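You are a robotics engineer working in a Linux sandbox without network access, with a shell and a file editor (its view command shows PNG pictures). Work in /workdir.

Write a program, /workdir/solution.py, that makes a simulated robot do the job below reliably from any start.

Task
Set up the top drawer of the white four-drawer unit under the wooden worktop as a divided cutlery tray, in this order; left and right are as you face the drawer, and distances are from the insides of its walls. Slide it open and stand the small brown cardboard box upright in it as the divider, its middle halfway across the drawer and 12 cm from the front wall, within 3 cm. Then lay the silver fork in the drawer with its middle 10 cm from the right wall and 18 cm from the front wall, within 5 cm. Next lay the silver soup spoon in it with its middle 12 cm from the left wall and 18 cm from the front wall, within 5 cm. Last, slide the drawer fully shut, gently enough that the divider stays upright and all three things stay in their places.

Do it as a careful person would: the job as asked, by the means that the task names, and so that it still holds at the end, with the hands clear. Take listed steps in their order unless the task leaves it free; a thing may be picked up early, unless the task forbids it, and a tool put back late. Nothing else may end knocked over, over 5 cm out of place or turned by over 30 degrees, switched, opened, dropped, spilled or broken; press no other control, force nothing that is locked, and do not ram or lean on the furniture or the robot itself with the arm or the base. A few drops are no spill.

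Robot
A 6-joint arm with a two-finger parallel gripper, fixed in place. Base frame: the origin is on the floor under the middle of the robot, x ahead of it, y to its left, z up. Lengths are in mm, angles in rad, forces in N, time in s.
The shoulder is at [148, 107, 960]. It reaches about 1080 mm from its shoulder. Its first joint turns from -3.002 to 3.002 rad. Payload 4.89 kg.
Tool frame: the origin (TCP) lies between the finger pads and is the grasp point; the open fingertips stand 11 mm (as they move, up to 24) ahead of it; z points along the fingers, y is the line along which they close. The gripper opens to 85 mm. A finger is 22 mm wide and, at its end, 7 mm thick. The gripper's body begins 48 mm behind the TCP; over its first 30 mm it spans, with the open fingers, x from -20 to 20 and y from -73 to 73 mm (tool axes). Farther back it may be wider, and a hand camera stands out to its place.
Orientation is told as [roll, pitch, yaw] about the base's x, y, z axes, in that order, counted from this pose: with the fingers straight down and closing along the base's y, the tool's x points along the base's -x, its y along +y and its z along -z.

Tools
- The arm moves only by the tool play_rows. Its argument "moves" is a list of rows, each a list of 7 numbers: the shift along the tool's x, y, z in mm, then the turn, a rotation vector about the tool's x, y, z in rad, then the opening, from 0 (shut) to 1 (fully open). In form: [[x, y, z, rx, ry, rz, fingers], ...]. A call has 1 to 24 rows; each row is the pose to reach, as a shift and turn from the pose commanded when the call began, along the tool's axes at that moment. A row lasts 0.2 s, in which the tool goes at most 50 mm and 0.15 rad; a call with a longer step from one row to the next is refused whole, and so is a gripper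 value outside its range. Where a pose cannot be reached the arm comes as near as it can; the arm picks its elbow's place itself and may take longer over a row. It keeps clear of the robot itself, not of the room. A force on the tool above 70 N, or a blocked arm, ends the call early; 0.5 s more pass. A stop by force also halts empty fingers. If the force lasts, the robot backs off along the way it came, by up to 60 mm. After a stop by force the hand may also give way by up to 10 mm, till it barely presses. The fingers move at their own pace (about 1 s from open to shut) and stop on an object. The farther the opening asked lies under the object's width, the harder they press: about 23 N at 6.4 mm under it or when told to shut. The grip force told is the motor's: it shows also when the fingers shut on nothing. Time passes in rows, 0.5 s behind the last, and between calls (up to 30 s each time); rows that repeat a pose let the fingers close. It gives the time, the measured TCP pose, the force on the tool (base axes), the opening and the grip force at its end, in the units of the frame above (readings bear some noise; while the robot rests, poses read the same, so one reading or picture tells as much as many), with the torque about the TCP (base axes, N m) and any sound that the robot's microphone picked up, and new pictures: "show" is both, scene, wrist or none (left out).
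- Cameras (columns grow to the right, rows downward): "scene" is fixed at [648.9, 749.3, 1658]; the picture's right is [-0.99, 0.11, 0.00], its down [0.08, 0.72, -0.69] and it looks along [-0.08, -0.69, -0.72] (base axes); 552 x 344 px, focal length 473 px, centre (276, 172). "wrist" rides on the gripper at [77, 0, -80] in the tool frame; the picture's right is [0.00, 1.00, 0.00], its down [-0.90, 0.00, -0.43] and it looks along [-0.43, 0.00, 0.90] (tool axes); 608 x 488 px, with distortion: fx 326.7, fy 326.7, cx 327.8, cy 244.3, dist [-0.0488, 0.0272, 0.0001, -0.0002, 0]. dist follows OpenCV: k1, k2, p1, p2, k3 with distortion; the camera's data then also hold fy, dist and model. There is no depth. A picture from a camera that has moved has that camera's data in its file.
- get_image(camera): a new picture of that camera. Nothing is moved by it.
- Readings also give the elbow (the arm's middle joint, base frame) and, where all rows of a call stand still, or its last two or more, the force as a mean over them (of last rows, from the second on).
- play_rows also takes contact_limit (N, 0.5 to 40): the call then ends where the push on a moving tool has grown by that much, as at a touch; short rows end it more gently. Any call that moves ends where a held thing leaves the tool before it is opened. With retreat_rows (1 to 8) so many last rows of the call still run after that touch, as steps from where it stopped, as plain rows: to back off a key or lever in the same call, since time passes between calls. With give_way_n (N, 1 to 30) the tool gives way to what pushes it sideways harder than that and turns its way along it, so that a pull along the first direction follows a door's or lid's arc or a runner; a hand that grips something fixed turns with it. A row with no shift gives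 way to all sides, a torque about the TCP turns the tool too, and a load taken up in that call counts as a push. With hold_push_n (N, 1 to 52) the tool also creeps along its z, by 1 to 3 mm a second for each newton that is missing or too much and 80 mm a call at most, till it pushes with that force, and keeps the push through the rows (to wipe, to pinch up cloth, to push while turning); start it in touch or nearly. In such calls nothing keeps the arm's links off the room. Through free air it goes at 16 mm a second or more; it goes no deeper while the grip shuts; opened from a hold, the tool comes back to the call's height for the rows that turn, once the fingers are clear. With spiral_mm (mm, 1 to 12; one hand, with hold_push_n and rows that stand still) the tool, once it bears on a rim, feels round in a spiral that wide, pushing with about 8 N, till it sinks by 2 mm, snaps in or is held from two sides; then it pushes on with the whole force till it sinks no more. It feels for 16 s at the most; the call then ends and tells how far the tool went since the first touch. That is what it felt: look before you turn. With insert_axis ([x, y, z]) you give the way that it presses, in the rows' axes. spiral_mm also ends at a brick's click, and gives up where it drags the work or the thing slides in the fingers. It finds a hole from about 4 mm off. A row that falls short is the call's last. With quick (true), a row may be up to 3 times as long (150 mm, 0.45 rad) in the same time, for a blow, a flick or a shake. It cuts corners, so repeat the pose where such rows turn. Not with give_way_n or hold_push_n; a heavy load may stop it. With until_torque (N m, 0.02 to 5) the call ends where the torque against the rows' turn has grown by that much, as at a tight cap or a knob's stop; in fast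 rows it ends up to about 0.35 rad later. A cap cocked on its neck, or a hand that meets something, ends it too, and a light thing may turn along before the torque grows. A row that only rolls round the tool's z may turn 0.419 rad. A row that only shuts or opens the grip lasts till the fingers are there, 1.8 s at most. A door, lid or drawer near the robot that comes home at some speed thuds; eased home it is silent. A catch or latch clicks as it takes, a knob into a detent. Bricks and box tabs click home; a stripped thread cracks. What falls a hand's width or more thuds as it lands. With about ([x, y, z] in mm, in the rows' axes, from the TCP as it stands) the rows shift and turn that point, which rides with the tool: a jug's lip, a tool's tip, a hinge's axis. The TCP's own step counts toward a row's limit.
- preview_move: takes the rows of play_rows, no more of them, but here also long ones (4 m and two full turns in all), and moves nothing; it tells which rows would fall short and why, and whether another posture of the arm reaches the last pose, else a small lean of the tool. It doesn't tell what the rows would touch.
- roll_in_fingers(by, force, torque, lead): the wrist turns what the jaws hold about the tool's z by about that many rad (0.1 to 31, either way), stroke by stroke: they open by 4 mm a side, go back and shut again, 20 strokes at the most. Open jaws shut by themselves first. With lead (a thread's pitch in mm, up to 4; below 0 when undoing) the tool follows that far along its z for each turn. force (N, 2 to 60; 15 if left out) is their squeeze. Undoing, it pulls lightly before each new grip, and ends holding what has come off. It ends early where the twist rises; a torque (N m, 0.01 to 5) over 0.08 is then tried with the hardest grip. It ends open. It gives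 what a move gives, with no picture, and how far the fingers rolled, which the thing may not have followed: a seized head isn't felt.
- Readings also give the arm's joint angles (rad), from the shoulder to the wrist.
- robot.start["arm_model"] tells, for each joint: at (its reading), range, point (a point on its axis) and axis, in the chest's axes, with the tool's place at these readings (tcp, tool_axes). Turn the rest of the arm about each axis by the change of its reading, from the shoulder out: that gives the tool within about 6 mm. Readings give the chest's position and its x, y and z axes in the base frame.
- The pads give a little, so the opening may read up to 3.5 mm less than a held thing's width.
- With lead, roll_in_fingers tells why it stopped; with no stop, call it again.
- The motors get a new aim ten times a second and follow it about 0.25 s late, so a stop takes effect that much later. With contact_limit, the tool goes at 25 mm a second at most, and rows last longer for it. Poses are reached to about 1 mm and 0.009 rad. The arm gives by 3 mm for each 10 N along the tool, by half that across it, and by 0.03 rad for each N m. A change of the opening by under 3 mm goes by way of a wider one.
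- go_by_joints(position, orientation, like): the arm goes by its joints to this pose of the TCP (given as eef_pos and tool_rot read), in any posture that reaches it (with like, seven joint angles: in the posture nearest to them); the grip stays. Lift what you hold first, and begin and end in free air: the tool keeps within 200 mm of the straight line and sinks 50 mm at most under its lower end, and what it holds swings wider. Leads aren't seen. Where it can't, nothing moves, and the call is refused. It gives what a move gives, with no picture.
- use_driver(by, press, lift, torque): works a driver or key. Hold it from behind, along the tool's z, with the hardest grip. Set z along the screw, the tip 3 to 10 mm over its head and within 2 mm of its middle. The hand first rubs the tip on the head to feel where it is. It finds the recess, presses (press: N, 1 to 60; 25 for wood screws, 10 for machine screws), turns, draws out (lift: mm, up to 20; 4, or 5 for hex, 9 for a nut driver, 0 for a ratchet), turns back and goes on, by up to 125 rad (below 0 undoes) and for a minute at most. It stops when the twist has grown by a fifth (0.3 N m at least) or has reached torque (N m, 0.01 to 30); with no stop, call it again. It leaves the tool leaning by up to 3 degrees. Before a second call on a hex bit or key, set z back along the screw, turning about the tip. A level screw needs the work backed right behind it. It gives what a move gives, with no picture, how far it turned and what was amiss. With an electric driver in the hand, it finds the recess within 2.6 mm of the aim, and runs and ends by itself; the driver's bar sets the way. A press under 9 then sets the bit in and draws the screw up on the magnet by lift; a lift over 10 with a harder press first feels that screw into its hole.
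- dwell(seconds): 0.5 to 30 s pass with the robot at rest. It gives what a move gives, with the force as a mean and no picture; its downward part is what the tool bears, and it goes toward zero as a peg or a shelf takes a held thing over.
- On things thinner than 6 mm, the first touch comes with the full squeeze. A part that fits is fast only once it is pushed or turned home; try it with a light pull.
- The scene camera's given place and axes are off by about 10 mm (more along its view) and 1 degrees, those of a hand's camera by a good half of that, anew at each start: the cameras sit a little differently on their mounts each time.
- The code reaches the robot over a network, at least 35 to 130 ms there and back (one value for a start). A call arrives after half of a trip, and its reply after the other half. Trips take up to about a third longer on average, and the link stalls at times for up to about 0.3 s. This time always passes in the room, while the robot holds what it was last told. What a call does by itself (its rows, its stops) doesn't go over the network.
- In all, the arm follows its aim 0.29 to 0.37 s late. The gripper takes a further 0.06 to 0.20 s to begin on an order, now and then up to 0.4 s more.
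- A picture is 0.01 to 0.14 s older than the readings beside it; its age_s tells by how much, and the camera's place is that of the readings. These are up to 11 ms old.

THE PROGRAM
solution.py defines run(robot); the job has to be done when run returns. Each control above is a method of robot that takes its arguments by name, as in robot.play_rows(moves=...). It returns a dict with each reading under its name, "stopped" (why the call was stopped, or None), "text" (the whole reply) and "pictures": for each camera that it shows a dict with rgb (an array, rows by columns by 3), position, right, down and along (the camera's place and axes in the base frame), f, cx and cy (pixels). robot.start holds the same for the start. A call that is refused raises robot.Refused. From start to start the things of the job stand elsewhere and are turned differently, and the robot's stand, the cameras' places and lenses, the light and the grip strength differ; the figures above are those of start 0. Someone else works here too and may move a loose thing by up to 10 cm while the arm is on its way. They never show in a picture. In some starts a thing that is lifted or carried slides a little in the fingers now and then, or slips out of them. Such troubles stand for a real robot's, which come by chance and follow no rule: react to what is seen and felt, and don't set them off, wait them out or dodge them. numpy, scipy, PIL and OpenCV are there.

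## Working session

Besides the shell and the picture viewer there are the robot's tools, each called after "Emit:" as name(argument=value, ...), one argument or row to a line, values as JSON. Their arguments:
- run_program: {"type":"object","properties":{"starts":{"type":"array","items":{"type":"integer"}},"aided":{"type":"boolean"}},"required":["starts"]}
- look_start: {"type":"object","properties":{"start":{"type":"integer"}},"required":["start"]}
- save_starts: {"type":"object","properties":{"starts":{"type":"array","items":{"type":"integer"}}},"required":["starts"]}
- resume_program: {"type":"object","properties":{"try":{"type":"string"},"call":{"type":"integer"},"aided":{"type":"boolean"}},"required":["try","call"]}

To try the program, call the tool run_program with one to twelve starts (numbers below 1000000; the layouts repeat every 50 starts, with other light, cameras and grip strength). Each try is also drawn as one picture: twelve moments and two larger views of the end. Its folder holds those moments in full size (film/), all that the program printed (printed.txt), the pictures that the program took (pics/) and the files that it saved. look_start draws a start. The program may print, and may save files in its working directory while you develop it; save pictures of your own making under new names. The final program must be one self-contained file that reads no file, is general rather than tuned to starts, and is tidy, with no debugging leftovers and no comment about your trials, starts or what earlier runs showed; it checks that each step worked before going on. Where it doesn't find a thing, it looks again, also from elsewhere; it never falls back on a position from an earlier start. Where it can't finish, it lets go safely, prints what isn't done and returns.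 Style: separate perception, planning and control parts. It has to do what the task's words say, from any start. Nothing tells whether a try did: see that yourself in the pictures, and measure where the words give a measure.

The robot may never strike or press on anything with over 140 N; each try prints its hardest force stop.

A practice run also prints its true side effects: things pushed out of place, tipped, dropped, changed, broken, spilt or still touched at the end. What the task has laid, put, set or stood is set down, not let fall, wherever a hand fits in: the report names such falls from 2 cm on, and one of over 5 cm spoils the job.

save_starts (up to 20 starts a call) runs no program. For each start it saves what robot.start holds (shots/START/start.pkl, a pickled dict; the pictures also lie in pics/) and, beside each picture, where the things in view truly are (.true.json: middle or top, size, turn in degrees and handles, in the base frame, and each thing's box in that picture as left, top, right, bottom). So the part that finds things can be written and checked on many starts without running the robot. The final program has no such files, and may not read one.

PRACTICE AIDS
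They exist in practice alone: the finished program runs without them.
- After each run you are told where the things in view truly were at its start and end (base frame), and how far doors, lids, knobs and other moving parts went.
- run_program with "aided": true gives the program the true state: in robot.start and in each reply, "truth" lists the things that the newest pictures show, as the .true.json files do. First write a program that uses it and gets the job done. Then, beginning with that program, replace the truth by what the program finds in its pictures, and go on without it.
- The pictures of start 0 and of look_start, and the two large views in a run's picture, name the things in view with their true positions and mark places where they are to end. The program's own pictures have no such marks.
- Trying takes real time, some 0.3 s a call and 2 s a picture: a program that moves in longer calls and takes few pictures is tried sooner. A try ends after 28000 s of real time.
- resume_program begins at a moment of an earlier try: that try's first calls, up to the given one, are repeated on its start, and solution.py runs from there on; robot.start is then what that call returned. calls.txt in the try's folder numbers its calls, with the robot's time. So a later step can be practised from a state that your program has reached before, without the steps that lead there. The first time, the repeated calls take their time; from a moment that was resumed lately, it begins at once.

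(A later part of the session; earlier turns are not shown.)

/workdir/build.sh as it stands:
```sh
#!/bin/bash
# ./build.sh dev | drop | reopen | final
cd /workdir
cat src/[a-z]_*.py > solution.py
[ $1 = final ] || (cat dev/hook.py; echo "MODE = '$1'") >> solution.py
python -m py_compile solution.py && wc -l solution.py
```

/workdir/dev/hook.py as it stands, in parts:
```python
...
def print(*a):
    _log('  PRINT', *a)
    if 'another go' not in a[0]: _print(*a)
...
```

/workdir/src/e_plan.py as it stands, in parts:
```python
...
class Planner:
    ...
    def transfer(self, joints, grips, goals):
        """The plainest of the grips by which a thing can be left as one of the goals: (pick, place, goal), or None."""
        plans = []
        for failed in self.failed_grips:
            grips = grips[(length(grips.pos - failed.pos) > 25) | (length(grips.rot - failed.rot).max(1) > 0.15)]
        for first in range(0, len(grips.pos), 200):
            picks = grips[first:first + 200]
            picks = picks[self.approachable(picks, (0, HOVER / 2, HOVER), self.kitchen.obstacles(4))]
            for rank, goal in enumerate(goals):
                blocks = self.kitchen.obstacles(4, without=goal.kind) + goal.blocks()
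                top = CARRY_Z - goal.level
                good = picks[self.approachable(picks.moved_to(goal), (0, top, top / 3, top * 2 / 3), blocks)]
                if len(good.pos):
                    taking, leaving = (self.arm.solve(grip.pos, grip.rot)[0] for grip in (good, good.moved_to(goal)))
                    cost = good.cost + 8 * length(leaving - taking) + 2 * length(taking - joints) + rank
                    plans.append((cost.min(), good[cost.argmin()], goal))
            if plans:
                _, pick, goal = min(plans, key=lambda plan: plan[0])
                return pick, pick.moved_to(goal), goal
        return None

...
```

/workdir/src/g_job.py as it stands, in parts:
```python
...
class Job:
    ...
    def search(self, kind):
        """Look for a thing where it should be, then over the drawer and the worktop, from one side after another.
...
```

Emit:
run_program(
  starts=[304,311,312,313,315,317,318,319,320,321,322,323],
  aided=true,
)

```text
start 304: the program ran to its end; ended at 267 s after 123 calls; force stops 0; side effects: none; picture: runs/031_start304/film.png
truly, at the start (base frame, mm): top drawer middle [997.0, 441.0, 778.0], slid to 0.0 (shut 0.0, open 475.0); stock cube box middle [892.0, 242.0, 946.0], turned -90.0 degrees; fork middle [921.0, 394.0, 921.0], turned -122.0 degrees; soup spoon middle [990.0, 114.0, 919.0], turned -160.0 degrees
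truly, at the end (base frame, mm): top drawer middle [997.0, 441.0, 778.0], slid to 0.0 (shut 0.0, open 475.0)
truly, parts that move: top drawer slides from 0 (shut) to 475 (open) mm: 0 at the start, 0 to 369.9 on the way, 0 at the end; kettle switch turns from 0 (shut) to 14 (open) degrees: 0 at the start, 0 to 0 on the way, 0 at the end; second drawer slides from 0 (shut) to 475 (open) mm: 0 at the start, 0 to 0 on the way, 0 at the end; third drawer slides from 0 (shut) to 475 (open) mm: 0 at the start, 0 to 0 on the way, 0 at the end; tap spout turns from 0 (shut) to 60 (open) degrees: 0 at the start, 0 to 0 on the way, 0 at the end
The cutlery tray is set up and the drawer is shut.

start 311: the program ran to its end; ended at 257 s after 118 calls; force stops 0; side effects: none; picture: runs/031_start311/film.png
truly, at the start (base frame, mm): top drawer middle [391.0, -947.0, 778.0], slid to 0.0 (shut 0.0, open 475.0); stock cube box middle [191.0, -805.0, 946.0], turned 180.0 degrees; fork middle [386.0, -869.0, 921.0], turned -163.0 degrees; soup spoon middle [203.0, -925.0, 919.0], turned 122.0 degrees
truly, at the end (base frame, mm): top drawer middle [391.0, -947.0, 778.0], slid to 0.0 (shut 0.0, open 475.0)
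truly, parts that move: top drawer slides from 0 (shut) to 475 (open) mm: 0 at the start, 0 to 370.2 on the way, 0 at the end; kettle switch turns from 0 (shut) to 14 (open) degrees: 0 at the start, 0 to 0 on the way, 0 at the end; kettle lid turns from 0 (shut) to 82 (open) degrees: -0 at the start, -0 to -0 on the way, -0 at the end; second drawer slides from 0 (shut) to 475 (open) mm: 0 at the start, 0 to 0 on the way, 0 at the end; third drawer slides from 0 (shut) to 475 (open) mm: 0 at the start, 0 to 0 on the way, 0 at the end
The cutlery tray is set up and the drawer is shut.

start 312: the program ran to its end; ended at 279 s after 129 calls; force stops 0; side effects: none; picture: runs/031_start312/film.png
truly, at the start (base frame, mm): top drawer middle [606.0, 946.0, 778.0], slid to 0.0 (shut 0.0, open 475.0); stock cube box middle [558.0, 798.0, 946.0], turned -45.0 degrees; fork middle [607.0, 897.0, 921.0], turned -30.0 degrees; soup spoon middle [658.0, 642.0, 919.0], turned -129.0 degrees
truly, at the end (base frame, mm): top drawer middle [606.0, 946.0, 778.0], slid to 0.0 (shut 0.0, open 475.0)
truly, parts that move: top drawer slides from 0 (shut) to 475 (open) mm: 0 at the start, 0 to 368.3 on the way, 0 at the end; kettle switch turns from 0 (shut) to 14 (open) degrees: 0 at the start, 0 to 0 on the way, 0 at the end; kettle lid turns from 0 (shut) to 82 (open) degrees: -0 at the start, -0 to -0 on the way, -0 at the end; second drawer slides from 0 (shut) to 475 (open) mm: 0 at the start, 0 to 0 on the way, 0 at the end; third drawer slides from 0 (shut) to 475 (open) mm: 0 at the start, 0 to 0 on the way, 0 at the end
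The cutlery tray is set up and the drawer is shut.

start 313: the program ran to its end; ended at 306 s after 147 calls; force stops 0; side effects: none; picture: runs/031_start313/film.png
truly, at the start (base frame, mm): top drawer middle [805.0, -676.0, 778.0], slid to 0.0 (shut 0.0, open 475.0); stock cube box middle [669.0, -740.0, 946.0], turned -135.0 degrees; fork middle [684.0, -626.0, 921.0], turned -135.0 degrees; soup spoon middle [431.0, -747.0, 919.0], turned -148.0 degrees
truly, at the end (base frame, mm): top drawer middle [805.0, -676.0, 778.0], slid to 0.0 (shut 0.0, open 475.0)
truly, parts that move: top drawer slides from 0 (shut) to 475 (open) mm: 0 at the start, 0 to 369.4 on the way, 0 at the end; kettle switch turns from 0 (shut) to 14 (open) degrees: 0 at the start, 0 to 0 on the way, 0 at the end; second drawer slides from 0 (shut) to 475 (open) mm: 0 at the start, 0 to 0 on the way, 0 at the end; third drawer slides from 0 (shut) to 475 (open) mm: 0 at the start, 0 to 0 on the way, 0 at the end
The cutlery tray is set up and the drawer is shut.

start 315: the program ran to its end; ended at 233 s after 111 calls; force stops 0; side effects: none; picture: runs/031_start315/film.png
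truly, at the start (base frame, mm): top drawer middle [747.0, 691.0, 778.0], slid to 0.0 (shut 0.0, open 475.0); stock cube box middle [649.0, 526.0, 946.0], turned -90.0 degrees; fork middle [640.0, 680.0, 921.0], turned -68.0 degrees; soup spoon middle [841.0, 393.0, 919.0], turned 28.0 degrees
truly, at the end (base frame, mm): top drawer middle [747.0, 691.0, 778.0], slid to 0.0 (shut 0.0, open 475.0)
truly, parts that move: top drawer slides from 0 (shut) to 475 (open) mm: 0 at the start, 0 to 370.3 on the way, 0 at the end; kettle switch turns from 0 (shut) to 14 (open) degrees: 0 at the start, 0 to 0 on the way, 0 at the end; kettle lid turns from 0 (shut) to 82 (open) degrees: -0 at the start, -0 to -0 on the way, -0 at the end; second drawer slides from 0 (shut) to 475 (open) mm: 0 at the start, 0 to 0 on the way, 0 at the end; third drawer slides from 0 (shut) to 475 (open) mm: 0 at the start, 0 to 0 on the way, 0 at the end
The cutlery tray is set up and the drawer is shut.

start 317: the program ran to its end; ended at 237 s after 109 calls; force stops 0; side effects: none; picture: runs/031_start317/film.png
truly, at the start (base frame, mm): top drawer middle [946.0, -605.0, 778.0], slid to 0.0 (shut 0.0, open 475.0); stock cube box middle [682.0, -646.0, 946.0], turned -135.0 degrees; fork middle [786.0, -523.0, 921.0], turned -38.0 degrees; soup spoon middle [790.0, -726.0, 919.0], turned 129.0 degrees
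truly, at the end (base frame, mm): top drawer middle [946.0, -605.0, 778.0], slid to 0.0 (shut 0.0, open 475.0)
truly, parts that move: top drawer slides from 0 (shut) to 475 (open) mm: 0 at the start, 0 to 370.6 on the way, 0 at the end; kettle switch turns from 0 (shut) to 14 (open) degrees: 0 at the start, 0 to 0 on the way, 0 at the end; kettle lid turns from 0 (shut) to 82 (open) degrees: -0 at the start, -0 to -0 on the way, -0 at the end; second drawer slides from 0 (shut) to 475 (open) mm: 0 at the start, 0 to 0 on the way, 0 at the end; third drawer slides from 0 (shut) to 475 (open) mm: 0 at the start, 0 to 0 on the way, 0 at the end
The cutlery tray is set up and the drawer is shut.

start 318: the program ran to its end; ended at 260 s after 122 calls; force stops 0; side effects: none; picture: runs/031_start318/film.png
truly, at the start (base frame, mm): top drawer middle [1017.0, -322.0, 778.0], slid to 0.0 (shut 0.0, open 475.0); stock cube box middle [845.0, -372.0, 946.0], turned -135.0 degrees; fork middle [849.0, -230.0, 921.0], turned -176.0 degrees; soup spoon middle [904.0, -549.0, 919.0], turned -48.0 degrees
truly, at the end (base frame, mm): top drawer middle [1017.0, -322.0, 778.0], slid to 0.0 (shut 0.0, open 475.0)
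truly, parts that move: top drawer slides from 0 (shut) to 475 (open) mm: 0 at the start, 0 to 370.6 on the way, 0 at the end; kettle switch turns from 0 (shut) to 14 (open) degrees: 0 at the start, 0 to 0 on the way, 0 at the end; second drawer slides from 0 (shut) to 475 (open) mm: 0 at the start, 0 to 0 on the way, 0 at the end; third drawer slides from 0 (shut) to 475 (open) mm: 0 at the start, 0 to 0 on the way, 0 at the end
The cutlery tray is set up and the drawer is shut.

start 319: the program ran to its end; ended at 244 s after 107 calls; force stops 0; side effects: none; picture: runs/031_start319/film.png
truly, at the start (base frame, mm): top drawer middle [997.0, 241.0, 778.0], slid to 0.0 (shut 0.0, open 475.0); stock cube box middle [851.0, 23.0, 946.0], turned -90.0 degrees; fork middle [912.0, 217.0, 921.0], turned -71.0 degrees; soup spoon middle [1009.0, -99.0, 919.0], turned -177.0 degrees
truly, at the end (base frame, mm): top drawer middle [997.0, 241.0, 778.0], slid to -0.0 (shut 0.0, open 475.0)
truly, parts that move: top drawer slides from 0 (shut) to 475 (open) mm: 0 at the start, 0 to 370.7 on the way, -0 at the end; kettle switch turns from 0 (shut) to 14 (open) degrees: 0 at the start, 0 to 0 on the way, 0 at the end; kettle lid turns from 0 (shut) to 82 (open) degrees: -0 at the start, -0 to -0 on the way, -0 at the end; second drawer slides from 0 (shut) to 475 (open) mm: 0 at the start, 0 to 0 on the way, 0 at the end; third drawer slides from 0 (shut) to 475 (open) mm: 0 at the start, 0 to 0 on the way, 0 at the end; tap spout turns from 0 (shut) to 60 (open) degrees: 0 at the start, 0 to 0 on the way, 0 at the end
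The cutlery tray is set up and the drawer is shut.

start 320: the program ran to its end; ended at 243 s after 109 calls; force stops 0; side effects: none; picture: runs/031_start320/film.png
truly, at the start (base frame, mm): top drawer middle [982.0, -570.0, 778.0], slid to 0.0 (shut 0.0, open 475.0); stock cube box middle [813.0, -645.0, 946.0], turned -135.0 degrees; fork middle [891.0, -524.0, 921.0], turned 137.0 degrees; soup spoon middle [657.0, -696.0, 919.0], turned -167.0 degrees
truly, at the end (base frame, mm): top drawer middle [982.0, -570.0, 778.0], slid to 0.0 (shut 0.0, open 475.0)
truly, parts that move: top drawer slides from 0 (shut) to 475 (open) mm: 0 at the start, 0 to 369.4 on the way, 0 at the end; kettle switch turns from 0 (shut) to 14 (open) degrees: 0 at the start, 0 to 0 on the way, 0 at the end; kettle lid turns from 0 (shut) to 82 (open) degrees: -0 at the start, -0 to -0 on the way, -0 at the end; second drawer slides from 0 (shut) to 475 (open) mm: 0 at the start, 0 to 0 on the way, 0 at the end; third drawer slides from 0 (shut) to 475 (open) mm: 0 at the start, 0 to 0 on the way, 0 at the end
The cutlery tray is set up and the drawer is shut.

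start 321: the program ran to its end; ended at 282 s after 138 calls; force stops 0; side effects: none; picture: runs/031_start321/film.png
truly, at the start (base frame, mm): top drawer middle [997.0, 141.0, 778.0], slid to 0.0 (shut 0.0, open 475.0); stock cube box middle [872.0, -19.0, 946.0], turned -90.0 degrees; fork middle [913.0, 101.0, 921.0], turned 148.0 degrees; soup spoon middle [1069.0, -115.0, 919.0], turned -53.0 degrees
truly, at the end (base frame, mm): top drawer middle [997.0, 141.0, 778.0], slid to 0.0 (shut 0.0, open 475.0)
truly, parts that move: top drawer slides from 0 (shut) to 475 (open) mm: 0 at the start, 0 to 364.1 on the way, 0 at the end; kettle switch turns from 0 (shut) to 14 (open) degrees: 0 at the start, 0 to 0 on the way, 0 at the end; kettle lid turns from 0 (shut) to 82 (open) degrees: -0 at the start, -0 to -0 on the way, -0 at the end; second drawer slides from 0 (shut) to 475 (open) mm: 0 at the start, 0 to 0 on the way, 0 at the end; third drawer slides from 0 (shut) to 475 (open) mm: 0 at the start, 0 to 0 on the way, 0 at the end
The cutlery tray is set up and the drawer is shut.

start 322: the program ran to its end; ended at 233 s after 111 calls; force stops 0; side effects: none; picture: runs/031_start322/film.png
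truly, at the start (base frame, mm): top drawer middle [897.0, 541.0, 778.0], slid to 0.0 (shut 0.0, open 475.0); stock cube box middle [753.0, 389.0, 946.0], turned -90.0 degrees; fork middle [824.0, 535.0, 921.0], turned -42.0 degrees; soup spoon middle [1012.0, 293.0, 919.0], turned -42.0 degrees
truly, at the end (base frame, mm): top drawer middle [897.0, 541.0, 778.0], slid to 0.0 (shut 0.0, open 475.0)
truly, parts that move: top drawer slides from 0 (shut) to 475 (open) mm: 0 at the start, 0 to 369.3 on the way, 0 at the end; kettle switch turns from 0 (shut) to 14 (open) degrees: 0 at the start, 0 to 0 on the way, 0 at the end; kettle lid turns from 0 (shut) to 82 (open) degrees: -0 at the start, -0 to -0 on the way, -0 at the end; second drawer slides from 0 (shut) to 475 (open) mm: 0 at the start, 0 to 0 on the way, 0 at the end; third drawer slides from 0 (shut) to 475 (open) mm: 0 at the start, 0 to 0 on the way, 0 at the end
The cutlery tray is set up and the drawer is shut.

start 323: the program ran to its end; ended at 226 s after 105 calls; force stops 0; side effects: none; picture: runs/031_start323/film.png
truly, at the start (base frame, mm): top drawer middle [875.0, -464.0, 778.0], slid to 0.0 (shut 0.0, open 475.0); stock cube box middle [645.0, -451.0, 946.0], turned -135.0 degrees; fork middle [770.0, -443.0, 921.0], turned -142.0 degrees; soup spoon middle [827.0, -611.0, 919.0], turned -117.0 degrees
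truly, at the end (base frame, mm): top drawer middle [875.0, -464.0, 778.0], slid to 0.0 (shut 0.0, open 475.0)
truly, parts that move: top drawer slides from 0 (shut) to 475 (open) mm: 0 at the start, 0 to 367.6 on the way, 0 at the end; kettle switch turns from 0 (shut) to 14 (open) degrees: 0 at the start, 0 to 0 on the way, 0 at the end; kettle lid turns from 0 (shut) to 82 (open) degrees: -0 at the start, -0 to -0 on the way, -0 at the end; second drawer slides from 0 (shut) to 475 (open) mm: 0 at the start, 0 to 0 on the way, 0 at the end; third drawer slides from 0 (shut) to 475 (open) mm: 0 at the start, 0 to 0 on the way, 0 at the end
The cutlery tray is set up and the drawer is shut.
```

```bash
cd /workdir; python dev/sum.py 031
```

```text
031_304 [1.1,0.2,0.0]0.05 sh24 cpu42 b10r10 f20 s20 ! s20 | b(1,-0,795,t0) f(1,-0,770,t0) s(-1,1,769,t13) | e4
031_311 [0.6,-1.0,0.0]0.12 sh23 cpu39 b0 f30s24 ! f30s24 s20 | b(1,0,795,t0) f(-2,2,770,t0) s(2,-1,769,t0) | e6
031_312 [1.3,-1.6,0.0]0.09 sh24 cpu46 b20r20 f49s60 f30 s10 | b(3,-0,795,t0) f(-0,-0,770,t0) s(-6,-1,769,t4) | e7 s@6:10mm,1d,t0/0
031_313 [0.6,1.0,0.0]-0.08 sh26 cpu42 b20r20 ! b30r30 f20s12 ! f30s36 s0 | b(-2,0,795,t0) f(-2,1,770,t0) s(-3,-0,769,t0) | e5 s@5:10mm,0d,t0/0
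031_315 [0.9,-1.4,0.0]-0.1 sh20 cpu35 b0 f20 s10 | b(-2,0,795,t0) f(-2,0,770,t0) s(-2,0,769,t4) | e2
031_317 [2.0,-0.7,0.0]0.08 sh20 cpu35 b10r10 f10 s30 | b(-5,0,795,t0) f(-4,1,770,t0) s(-3,-1,769,t4) | e3
031_318 [1.6,0.4,0.0]0.1 sh24 cpu38 b10r10 f0 ! f10 s30 | b(4,-0,795,t0) f(1,-0,770,t0) s(-2,0,769,t0) | e5
031_319 [0.6,-2.0,0.0]0.21 sh19 cpu34 b0 f20s12 s20 | b(0,1,795,t0) f(4,0,770,t0) s(-2,2,769,t4) | e3
031_320 [1.1,-0.5,0.0]0.13 sh20 cpu37 b30r30 f30 s30 | b(-5,0,795,t0) f(-4,-1,770,t0) s(-2,2,769,t0) | e5
031_321 [1.9,0.2,0.0]0.03 sh25 cpu44 b0 f10 s30s24 ! s30s12 | b(3,-0,795,t0) f(3,-0,770,t0) s(1,-5,769,t17) | e7
031_322 [1.9,0.2,0.0]0.15 sh21 cpu36 b0 f30s24 s30s24 | b(1,0,795,t0) f(0,0,770,t0) s(-2,-7,769,t17) | e3
031_323 [1.0,1.0,0.0]0.03 sh19 cpu30 b0 f0 s30s48 | b(-0,-1,795,t0) f(-1,0,770,t0) s(1,0,769,t17) | e5
```

Emit:
run_program(
  starts=[324,325,326,327,328,329,330,331,332,333,334,335],
  aided=true,
)

```text
start 324: the program ran to its end; ended at 263 s after 116 calls; force stops 0; side effects: none; picture: runs/032_start324/film.png
truly, at the start (base frame, mm): top drawer middle [391.0, -947.0, 778.0], slid to 0.0 (shut 0.0, open 475.0); stock cube box middle [231.0, -833.0, 946.0], turned 180.0 degrees; fork middle [347.0, -895.0, 921.0], turned 104.0 degrees; soup spoon middle [119.0, -942.0, 919.0], turned 2.0 degrees
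truly, at the end (base frame, mm): top drawer middle [391.0, -947.0, 778.0], slid to -0.0 (shut 0.0, open 475.0)
truly, parts that move: top drawer slides from 0 (shut) to 475 (open) mm: 0 at the start, 0 to 370 on the way, -0 at the end; kettle switch turns from 0 (shut) to 14 (open) degrees: 0 at the start, 0 to 0 on the way, 0 at the end; second drawer slides from 0 (shut) to 475 (open) mm: 0 at the start, 0 to 0 on the way, 0 at the end; third drawer slides from 0 (shut) to 475 (open) mm: 0 at the start, 0 to 0 on the way, 0 at the end
The cutlery tray is set up and the drawer is shut.

start 325: the program ran to its end; ended at 292 s after 138 calls; force stops 0; side effects: none; picture: runs/032_start325/film.png
truly, at the start (base frame, mm): top drawer middle [805.0, -464.0, 778.0], slid to 0.0 (shut 0.0, open 475.0); stock cube box middle [668.0, -409.0, 946.0], turned -135.0 degrees; fork middle [738.0, -447.0, 921.0], turned -125.0 degrees; soup spoon middle [612.0, -679.0, 919.0], turned 20.0 degrees
truly, at the end (base frame, mm): top drawer middle [805.0, -464.0, 778.0], slid to 0.0 (shut 0.0, open 475.0)
truly, parts that move: top drawer slides from 0 (shut) to 475 (open) mm: 0 at the start, 0 to 367 on the way, 0 at the end; kettle switch turns from 0 (shut) to 14 (open) degrees: 0 at the start, 0 to 0 on the way, 0 at the end; kettle lid turns from 0 (shut) to 82 (open) degrees: -0 at the start, -0 to -0 on the way, -0 at the end; second drawer slides from 0 (shut) to 475 (open) mm: 0 at the start, 0 to 0 on the way, 0 at the end; third drawer slides from 0 (shut) to 475 (open) mm: 0 at the start, 0 to 0 on the way, 0 at the end
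The cutlery tray is set up and the drawer is shut.

start 326: the program ran to its end; ended at 237 s after 110 calls; force stops 0; side effects: none; picture: runs/032_start326/film.png
truly, at the start (base frame, mm): top drawer middle [590.0, -847.0, 778.0], slid to 0.0 (shut 0.0, open 475.0); stock cube box middle [391.0, -751.0, 946.0], turned 180.0 degrees; fork middle [533.0, -700.0, 921.0], turned -67.0 degrees; soup spoon middle [318.0, -901.0, 919.0], turned 139.0 degrees
truly, at the end (base frame, mm): top drawer middle [590.0, -847.0, 778.0], slid to 0.0 (shut 0.0, open 475.0)
truly, parts that move: top drawer slides from 0 (shut) to 475 (open) mm: 0 at the start, 0 to 368.8 on the way, 0 at the end; kettle switch turns from 0 (shut) to 14 (open) degrees: 0 at the start, 0 to 0 on the way, 0 at the end; second drawer slides from 0 (shut) to 475 (open) mm: 0 at the start, 0 to 0 on the way, 0 at the end; third drawer slides from 0 (shut) to 475 (open) mm: 0 at the start, 0 to 0 on the way, 0 at the end
The cutlery tray is set up and the drawer is shut.

start 327: the program ran to its end; ended at 348 s after 169 calls; force stops 0; side effects: none; picture: runs/032_start327/film.png
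truly, at the start (base frame, mm): top drawer middle [897.0, -259.0, 778.0], slid to 0.0 (shut 0.0, open 475.0); stock cube box middle [730.0, -440.0, 946.0], turned -90.0 degrees; fork middle [851.0, -281.0, 921.0], turned -82.0 degrees; soup spoon middle [953.0, -484.0, 919.0], turned 45.0 degrees
truly, at the end (base frame, mm): top drawer middle [897.0, -259.0, 778.0], slid to -0.0 (shut 0.0, open 475.0)
truly, parts that move: top drawer slides from 0 (shut) to 475 (open) mm: 0 at the start, 0 to 371.1 on the way, -0 at the end; kettle switch turns from 0 (shut) to 14 (open) degrees: 0 at the start, 0 to 0 on the way, 0 at the end; kettle lid turns from 0 (shut) to 82 (open) degrees: -0 at the start, -0 to -0 on the way, -0 at the end; second drawer slides from 0 (shut) to 475 (open) mm: 0 at the start, 0 to 0 on the way, 0 at the end; third drawer slides from 0 (shut) to 475 (open) mm: 0 at the start, 0 to 0 on the way, 0 at the end
The cutlery tray is set up and the drawer is shut.

start 328: the program ran to its end; ended at 287 s after 135 calls; force stops 0; side effects: none; picture: runs/032_start328/film.png
truly, at the start (base frame, mm): top drawer middle [997.0, 41.0, 778.0], slid to 0.0 (shut 0.0, open 475.0); stock cube box middle [864.0, -137.0, 946.0], turned -90.0 degrees; fork middle [972.0, 8.0, 921.0], turned 179.0 degrees; soup spoon middle [982.0, -220.0, 919.0], turned 122.0 degrees
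truly, at the end (base frame, mm): top drawer middle [997.0, 41.0, 778.0], slid to -0.0 (shut 0.0, open 475.0)
truly, parts that move: top drawer slides from 0 (shut) to 475 (open) mm: 0 at the start, 0 to 366.9 on the way, -0 at the end; kettle switch turns from 0 (shut) to 14 (open) degrees: 0 at the start, 0 to 0 on the way, 0 at the end; kettle lid turns from 0 (shut) to 82 (open) degrees: -0 at the start, -0 to -0 on the way, -0 at the end; second drawer slides from 0 (shut) to 475 (open) mm: 0 at the start, 0 to 0 on the way, 0 at the end; third drawer slides from 0 (shut) to 475 (open) mm: 0 at the start, 0 to 0 on the way, 0 at the end
The cutlery tray is set up and the drawer is shut.

start 329: the program ran to its end; ended at 261 s after 123 calls; force stops 0; side effects: none; picture: runs/032_start329/film.png
truly, at the start (base frame, mm): top drawer middle [640.0, -797.0, 778.0], slid to 0.0 (shut 0.0, open 475.0); stock cube box middle [526.0, -621.0, 946.0], turned 180.0 degrees; fork middle [614.0, -646.0, 921.0], turned 86.0 degrees; soup spoon middle [405.0, -786.0, 919.0], turned -7.0 degrees
truly, at the end (base frame, mm): top drawer middle [640.0, -797.0, 778.0], slid to 0.0 (shut 0.0, open 475.0)
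truly, parts that move: top drawer slides from 0 (shut) to 475 (open) mm: 0 at the start, 0 to 370.2 on the way, 0 at the end; kettle switch turns from 0 (shut) to 14 (open) degrees: 0 at the start, 0 to 0 on the way, 0 at the end; second drawer slides from 0 (shut) to 475 (open) mm: 0 at the start, 0 to 0 on the way, 0 at the end; third drawer slides from 0 (shut) to 475 (open) mm: 0 at the start, 0 to 0 on the way, 0 at the end
The cutlery tray is set up and the drawer is shut.

start 330: the program ran to its end; ended at 284 s after 131 calls; force stops 0; side effects: none; picture: runs/032_start330/film.png
truly, at the start (base frame, mm): top drawer middle [1147.0, 241.0, 778.0], slid to 0.0 (shut 0.0, open 475.0); stock cube box middle [962.0, 36.0, 946.0], turned -90.0 degrees; fork middle [1058.0, 217.0, 921.0], turned -107.0 degrees; soup spoon middle [1070.0, -1.0, 919.0], turned 94.0 degrees
truly, at the end (base frame, mm): top drawer middle [1147.0, 241.0, 778.0], slid to 0.0 (shut 0.0, open 475.0)
truly, parts that move: top drawer slides from 0 (shut) to 475 (open) mm: 0 at the start, 0 to 371.1 on the way, 0 at the end; kettle switch turns from 0 (shut) to 14 (open) degrees: 0 at the start, 0 to 0 on the way, 0 at the end; second drawer slides from 0 (shut) to 475 (open) mm: 0 at the start, 0 to 0 on the way, 0 at the end; third drawer slides from 0 (shut) to 475 (open) mm: 0 at the start, 0 to 0 on the way, 0 at the end
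The cutlery tray is set up and the drawer is shut.

start 331: the program ran to its end; ended at 323 s after 149 calls; force stops 0; side effects: none; picture: runs/032_start331/film.png
truly, at the start (base frame, mm): top drawer middle [847.0, 691.0, 778.0], slid to 0.0 (shut 0.0, open 475.0); stock cube box middle [675.0, 558.0, 946.0], turned -90.0 degrees; fork middle [806.0, 682.0, 921.0], turned -72.0 degrees; soup spoon middle [932.0, 404.0, 919.0], turned 63.0 degrees
truly, at the end (base frame, mm): top drawer middle [847.0, 691.0, 778.0], slid to -0.0 (shut 0.0, open 475.0)
truly, parts that move: top drawer slides from 0 (shut) to 475 (open) mm: 0 at the start, 0 to 369.9 on the way, -0 at the end; kettle switch turns from 0 (shut) to 14 (open) degrees: 0 at the start, 0 to 0 on the way, 0 at the end; second drawer slides from 0 (shut) to 475 (open) mm: 0 at the start, 0 to 0 on the way, 0 at the end; third drawer slides from 0 (shut) to 475 (open) mm: 0 at the start, 0 to 0 on the way, 0 at the end; tap spout turns from 0 (shut) to 60 (open) degrees: 0 at the start, 0 to 0 on the way, 0 at the end
The cutlery tray is set up and the drawer is shut.

start 332: the program ran to its end; ended at 268 s after 121 calls; force stops 0; side effects: none; picture: runs/032_start332/film.png
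truly, at the start (base frame, mm): top drawer middle [570.0, 911.0, 778.0], slid to 0.0 (shut 0.0, open 475.0); stock cube box middle [663.0, 747.0, 946.0], turned -45.0 degrees; fork middle [527.0, 817.0, 921.0], turned -137.0 degrees; soup spoon middle [744.0, 682.0, 919.0], turned 41.0 degrees
truly, at the end (base frame, mm): top drawer middle [570.0, 911.0, 778.0], slid to -0.0 (shut 0.0, open 475.0)
truly, parts that move: top drawer slides from 0 (shut) to 475 (open) mm: 0 at the start, 0 to 370.7 on the way, -0 at the end; kettle switch turns from 0 (shut) to 14 (open) degrees: 0 at the start, 0 to 0 on the way, 0 at the end; second drawer slides from 0 (shut) to 475 (open) mm: 0 at the start, 0 to 0 on the way, 0 at the end; third drawer slides from 0 (shut) to 475 (open) mm: 0 at the start, 0 to 0 on the way, 0 at the end
The cutlery tray is set up and the drawer is shut.

start 333: the program ran to its end; ended at 259 s after 123 calls; force stops 0; side effects: none; picture: runs/032_start333/film.png
truly, at the start (base frame, mm): top drawer middle [1088.0, -181.0, 778.0], slid to 0.0 (shut 0.0, open 475.0); stock cube box middle [916.0, -165.0, 946.0], turned -135.0 degrees; fork middle [960.0, -87.0, 921.0], turned 144.0 degrees; soup spoon middle [897.0, -419.0, 919.0], turned -43.0 degrees
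truly, at the end (base frame, mm): top drawer middle [1088.0, -181.0, 778.0], slid to 0.0 (shut 0.0, open 475.0)
truly, parts that move: top drawer slides from 0 (shut) to 475 (open) mm: 0 at the start, 0 to 369.1 on the way, 0 at the end; kettle switch turns from 0 (shut) to 14 (open) degrees: 0 at the start, 0 to 0 on the way, 0 at the end; kettle lid turns from 0 (shut) to 82 (open) degrees: -0 at the start, -0 to -0 on the way, -0 at the end; second drawer slides from 0 (shut) to 475 (open) mm: 0 at the start, 0 to 0 on the way, 0 at the end; third drawer slides from 0 (shut) to 475 (open) mm: 0 at the start, 0 to 0 on the way, 0 at the end
The cutlery tray is set up and the drawer is shut.

start 334: the program ran to its end; ended at 295 s after 146 calls; force stops 0; side effects: none; picture: runs/032_start334/film.png
truly, at the start (base frame, mm): top drawer middle [997.0, 241.0, 778.0], slid to 0.0 (shut 0.0, open 475.0); stock cube box middle [838.0, 30.0, 946.0], turned -90.0 degrees; fork middle [905.0, 179.0, 921.0], turned 42.0 degrees; soup spoon middle [981.0, -62.0, 919.0], turned 120.0 degrees
truly, at the end (base frame, mm): top drawer middle [997.0, 241.0, 778.0], slid to -0.0 (shut 0.0, open 475.0)
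truly, parts that move: top drawer slides from 0 (shut) to 475 (open) mm: 0 at the start, 0 to 370.1 on the way, -0 at the end; kettle switch turns from 0 (shut) to 14 (open) degrees: 0 at the start, 0 to 0 on the way, 0 at the end; second drawer slides from 0 (shut) to 475 (open) mm: 0 at the start, 0 to 0 on the way, 0 at the end; third drawer slides from 0 (shut) to 475 (open) mm: 0 at the start, 0 to 0 on the way, 0 at the end
The cutlery tray is set up and the drawer is shut.

start 335: the program ran to its end; ended at 281 s after 122 calls; force stops 0; side effects: none; picture: runs/032_start335/film.png
truly, at the start (base frame, mm): top drawer middle [640.0, -897.0, 778.0], slid to 0.0 (shut 0.0, open 475.0); stock cube box middle [592.0, -781.0, 946.0], turned 180.0 degrees; fork middle [606.0, -723.0, 921.0], turned -176.0 degrees; soup spoon middle [348.0, -961.0, 919.0], turned -158.0 degrees
truly, at the end (base frame, mm): top drawer middle [640.0, -897.0, 778.0], slid to 0.0 (shut 0.0, open 475.0)
truly, parts that move: top drawer slides from 0 (shut) to 475 (open) mm: 0 at the start, 0 to 370.6 on the way, 0 at the end; kettle switch turns from 0 (shut) to 14 (open) degrees: 0 at the start, 0 to 0 on the way, 0 at the end; kettle lid turns from 0 (shut) to 82 (open) degrees: -0 at the start, -0 to -0 on the way, -0 at the end; second drawer slides from 0 (shut) to 475 (open) mm: 0 at the start, 0 to 0 on the way, 0 at the end; third drawer slides from 0 (shut) to 475 (open) mm: 0 at the start, 0 to 0 on the way, 0 at the end; tap spout turns from 0 (shut) to 60 (open) degrees: 0 at the start, 0 to 0 on the way, 0 at the end
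The cutlery tray is set up and the drawer is shut.
```

```bash
cd /workdir; python dev/sum.py 032
```

```text
032_324 [1.9,-1.7,0.0]0.12 sh20 cpu41 b10 ! b0 f20 s20s48 | b(0,0,795,t0) f(-0,0,770,t0) s(3,1,769,t13) | e7
032_325 [1.0,0.1,0.0]0.14 sh24 cpu48 b0 ! b0 f0 s10 | b(2,0,795,t0) f(2,-1,770,t0) s(2,-0,769,t4) | e5
032_326 [1.3,-2.0,0.0]0.06 sh20 cpu37 b0 f0 s20 | b(2,-1,795,t0) f(-2,0,770,t0) s(-1,0,769,t0) | e2
032_327 [-0.9,-1.0,0.0]0.07 sh31 cpu62 b0 f0 ! f0 s49s24 SHORT ! s0 | b(1,-1,795,t0) f(1,0,770,t0) s(1,-2,769,t17) | e3
032_328 [1.9,-1.0,0.0]-0.07 sh22 cpu42 b0 f10 ! f0 s30 | b(-0,-0,795,t0) f(-0,1,770,t0) s(3,-0,769,t0) | e5
032_329 [1.8,-0.0,0.0]0.01 sh24 cpu46 b0 f0 ! f20 s0 | b(2,-1,795,t0) f(-1,1,770,t0) s(5,0,769,t0) | e5
032_330 [1.5,-0.0,0.0]-0.12 sh24 cpu47 b10r10 f30s48 s44s48 s30s12 | b(-1,1,795,t0) f(-4,1,770,t0) s(-2,1,769,t17) | e5
032_331 [0.6,-1.9,0.0]0.21 sh27 cpu48 b0 f30s48 ! f30 ! f0 s30 | b(0,1,795,t0) f(-0,-1,770,t0) s(-0,0,769,t4) | e5
032_332 [0.5,-0.4,0.0]0.02 sh23 cpu39 b20r20 f20 s20 ! s30 | b(-2,0,795,t0) f(-4,0,770,t0) s(-2,0,769,t13) | e4
032_333 [-0.5,-0.1,0.0]0.26 sh22 cpu43 b10 ! b10r10 f10 s20 | b(1,2,795,t0) f(2,-1,770,t0) s(-2,0,769,t0) | e5
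032_334 [0.7,-1.0,0.0]0.18 sh27 cpu45 b0 f10 ! f0 ! f0 s30 | b(0,1,795,t0) f(-1,0,770,t0) s(-2,-2,769,t0) | e7
032_335 [0.8,-0.6,0.0]-0.03 sh23 cpu44 b20r20 f20 ! f30s12 s30s60 | b(1,-0,795,t0) f(-1,-0,770,t0) s(-1,-8,769,t17) | e6
```

```bash
cd /workdir; grep -B4 -A8 "out of reach, appr" runs/032_start327/log.txt | grep -v "SEEN\|ERR" | sed -E "s/put_away>have_a_go>(move>)*//" | cut -c1-260; grep -h "another go" runs/03[012]_*/log.txt | sed 's/.*The //' | sort | uniq -c
```

```text
  PLACE [110.5, 110.5, 934.0] goal [105.0, 120.0, 919.0] 120 18
115 237.0 set_down>set_down 8 3.0 pos [111.6, 110.4, 944.3] F [0.7, -0.0, -0.7] w 6.6 ff 23.6  
116 239.0 set_down>set_down 12 2.5 pos [110.2, 110.8, 936.0] F [-0.8, -0.3, 0.0] w 6.6 ff 23.9 stopped in row 7: the force on the tool changed by as much as was asked; the commanded pose now lies on the ro 
117 240.2 set_down>set_down 1  pos [110.2, 110.8, 936.0] F [-0.3, 0.0, 0.0] w 32.8 ff 0.1  
118 242.1 set_down>set_down 7  pos [108.2, 111.0, 1012.3] F [-0.3, -0.4, 0.1] w 32.8 ff 0.1  ['out of reach, approached as far as the arm can: row 6 (row 6: joint 3 at its end (1 is at the shoulder); short by 8.0 mm and 0.0 rad)']
  PRINT The spoon needs another go: the arm fell short of a pose.
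120 244.1 find>search>shots_from>face>travel 4  pos [126.0, 89.2, 1093.0] F [0.1, -1.0, 0.3] w 85.2 ff 0.0  
121 shot 24 wrist find>search>shots_from [('stock', [-182.1, -0.8, 795.0], 180, 0), ('fork', [-122.2, -122.9, 770.0], 180, 0), ('soup ', [105.0, 117.9, 919.0], 126, 17)]
123 252.0 find>search>shots_from>face>travel 11  pos [-100.4, -152.7, 946.9] F [0.7, -0.9, 0.4] w 85.2 ff 0.0  
124 shot 25 wrist find>search>shots_from [('stock', [-182.1, -0.8, 795.0], 180, 0), ('fork', [-122.2, -122.9, 770.0], 180, 0), ('soup ', [105.0, 117.9, 919.0], 126, 17)]
      1 box needs another go: a move was cut short (stopped in row 15: the held thing left the tool; the commanded pose is now the measured one).
      1 box needs another go: a move was cut short (stopped in row 7: the held thing left the tool; the commanded pose is now the measured one).
      2 box needs another go: it is no longer where it was.
      1 fork needs another go: a move was cut short (stopped in row 5: the held thing left the tool; the commanded pose is now the measured one).
      1 fork needs another go: a move was cut short (stopped in row 8: the held thing left the tool; the commanded pose is now the measured one).
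      1 fork needs another go: a move was cut short (stopped in row 9: the held thing left the tool; the commanded pose is now the measured one).
      9 fork needs another go: it is no longer where it was.
      7 fork needs another go: it isn't properly in the fingers.
      1 spoon needs another go: a move was cut short (stopped in row 5: the held thing left the tool; the commanded pose is now the measured one).
      1 spoon needs another go: a move was cut short (stopped in row 9: the held thing left the tool; the commanded pose is now the measured one).
      3 spoon needs another go: it is no longer where it was.
      2 spoon needs another go: it isn't properly in the fingers.
      1 spoon needs another go: the arm fell short of a pose.
      1 spoon needs another go: there is no free way for the arm.
```

```bash
cd /workdir && sed -i 's/top = CARRY_Z - goal.level/top = max(CARRY_Z - goal.level, HOVER)/' src/e_plan.py && python - <<'E'
import glob,re
for d in sorted(glob.glob('/workdir/runs/03[012]_*')):
    L=open(d+'/log.txt').read().split('\n')
    for i,l in enumerate(L):
        if "isn't properly" in l:
            j=max(k for k in range(i) if L[k].startswith('  PLAN'))
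            seq=[]
            for x in L[j:i]:
                m=re.search(r'>(\w+) \d+ .*pos \[[^,]*,[^,]*, ([\d.]+)\].* w ([\d.]+) ff ([\d.]+)',x)
                if m and float(m[3])<20: seq.append(f"{m[1][:4]} z{float(m[2]):.0f} w{m[3]} f{float(m[4]):.0f}")
            nxt=next(x for x in L[i:] if ' shot ' in x); k=L[j].split()[1]
            t=re.search(r"\('"+('soup ' if k=='spoon' else k)+r"', ([^)]*)\)",nxt)
            print(d[-3:],*L[j].split()[1:5],'|',', '.join(seq),'->',t and t[1])
E
```

```text
300 spoon lean10 roll0 skew0 | take z936 w6.5 f19, carr z980 w6.5 f18, trav z981 w6.5 f18, set_ z954 w0.3 f11 -> [-133.5, 88.9, 769.0], -14, 13
302 fork lean0 roll0 skew0 | take z935 w7.7 f38, carr z978 w7.7 f39, trav z979 w7.7 f39, set_ z868 w0.0 f31 -> [-89.1, -123.9, 770.0], 179, 0
302 spoon lean10 roll0 skew0 | take z937 w7.6 f39, carr z980 w7.6 f39, trav z988 w7.6 f39, trav z981 w7.6 f38, set_ z863 w0.0 f8, set_ z861 w0.0 f30 -> [-118.4, 101.6, 769.0], -179, 0
307 fork lean0 roll0 skew0 | take z935 w7.4 f25, carr z979 w0.0 f6 -> [156.3, -28.0, 921.0], -98, 0
308 fork lean30 roll0 skew12 | take z938 w7.4 f40, carr z982 w0.0 f32 -> [153.9, -231.9, 921.0], -158, 0
328 fork lean10 roll0 skew0 | take z936 w7.8 f30, carr z981 w7.8 f30, trav z979 w7.8 f30, set_ z904 w0.0 f24 -> [-111.7, -120.1, 770.0], 177, 0
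331 fork lean30 roll0 skew48 | take z938 w8.0 f32, carr z980 w0.0 f24 -> [197.3, -15.8, 921.0], -125, 0
331 fork lean30 roll0 skew0 | take z937 w7.4 f32, carr z982 w7.4 f33, trav z981 w7.4 f33, set_ z862 w7.4 f32, set_ z820 w0.0 f24 -> [-119.1, -124.7, 770.0], 180, 0
334 fork lean0 roll0 skew0 | take z935 w7.5 f31, carr z980 w0.0 f25 -> [123.1, -76.4, 921.0], 37, 0
```

```bash
cd /workdir && ./build.sh dev
```

```text
1683 solution.py
```

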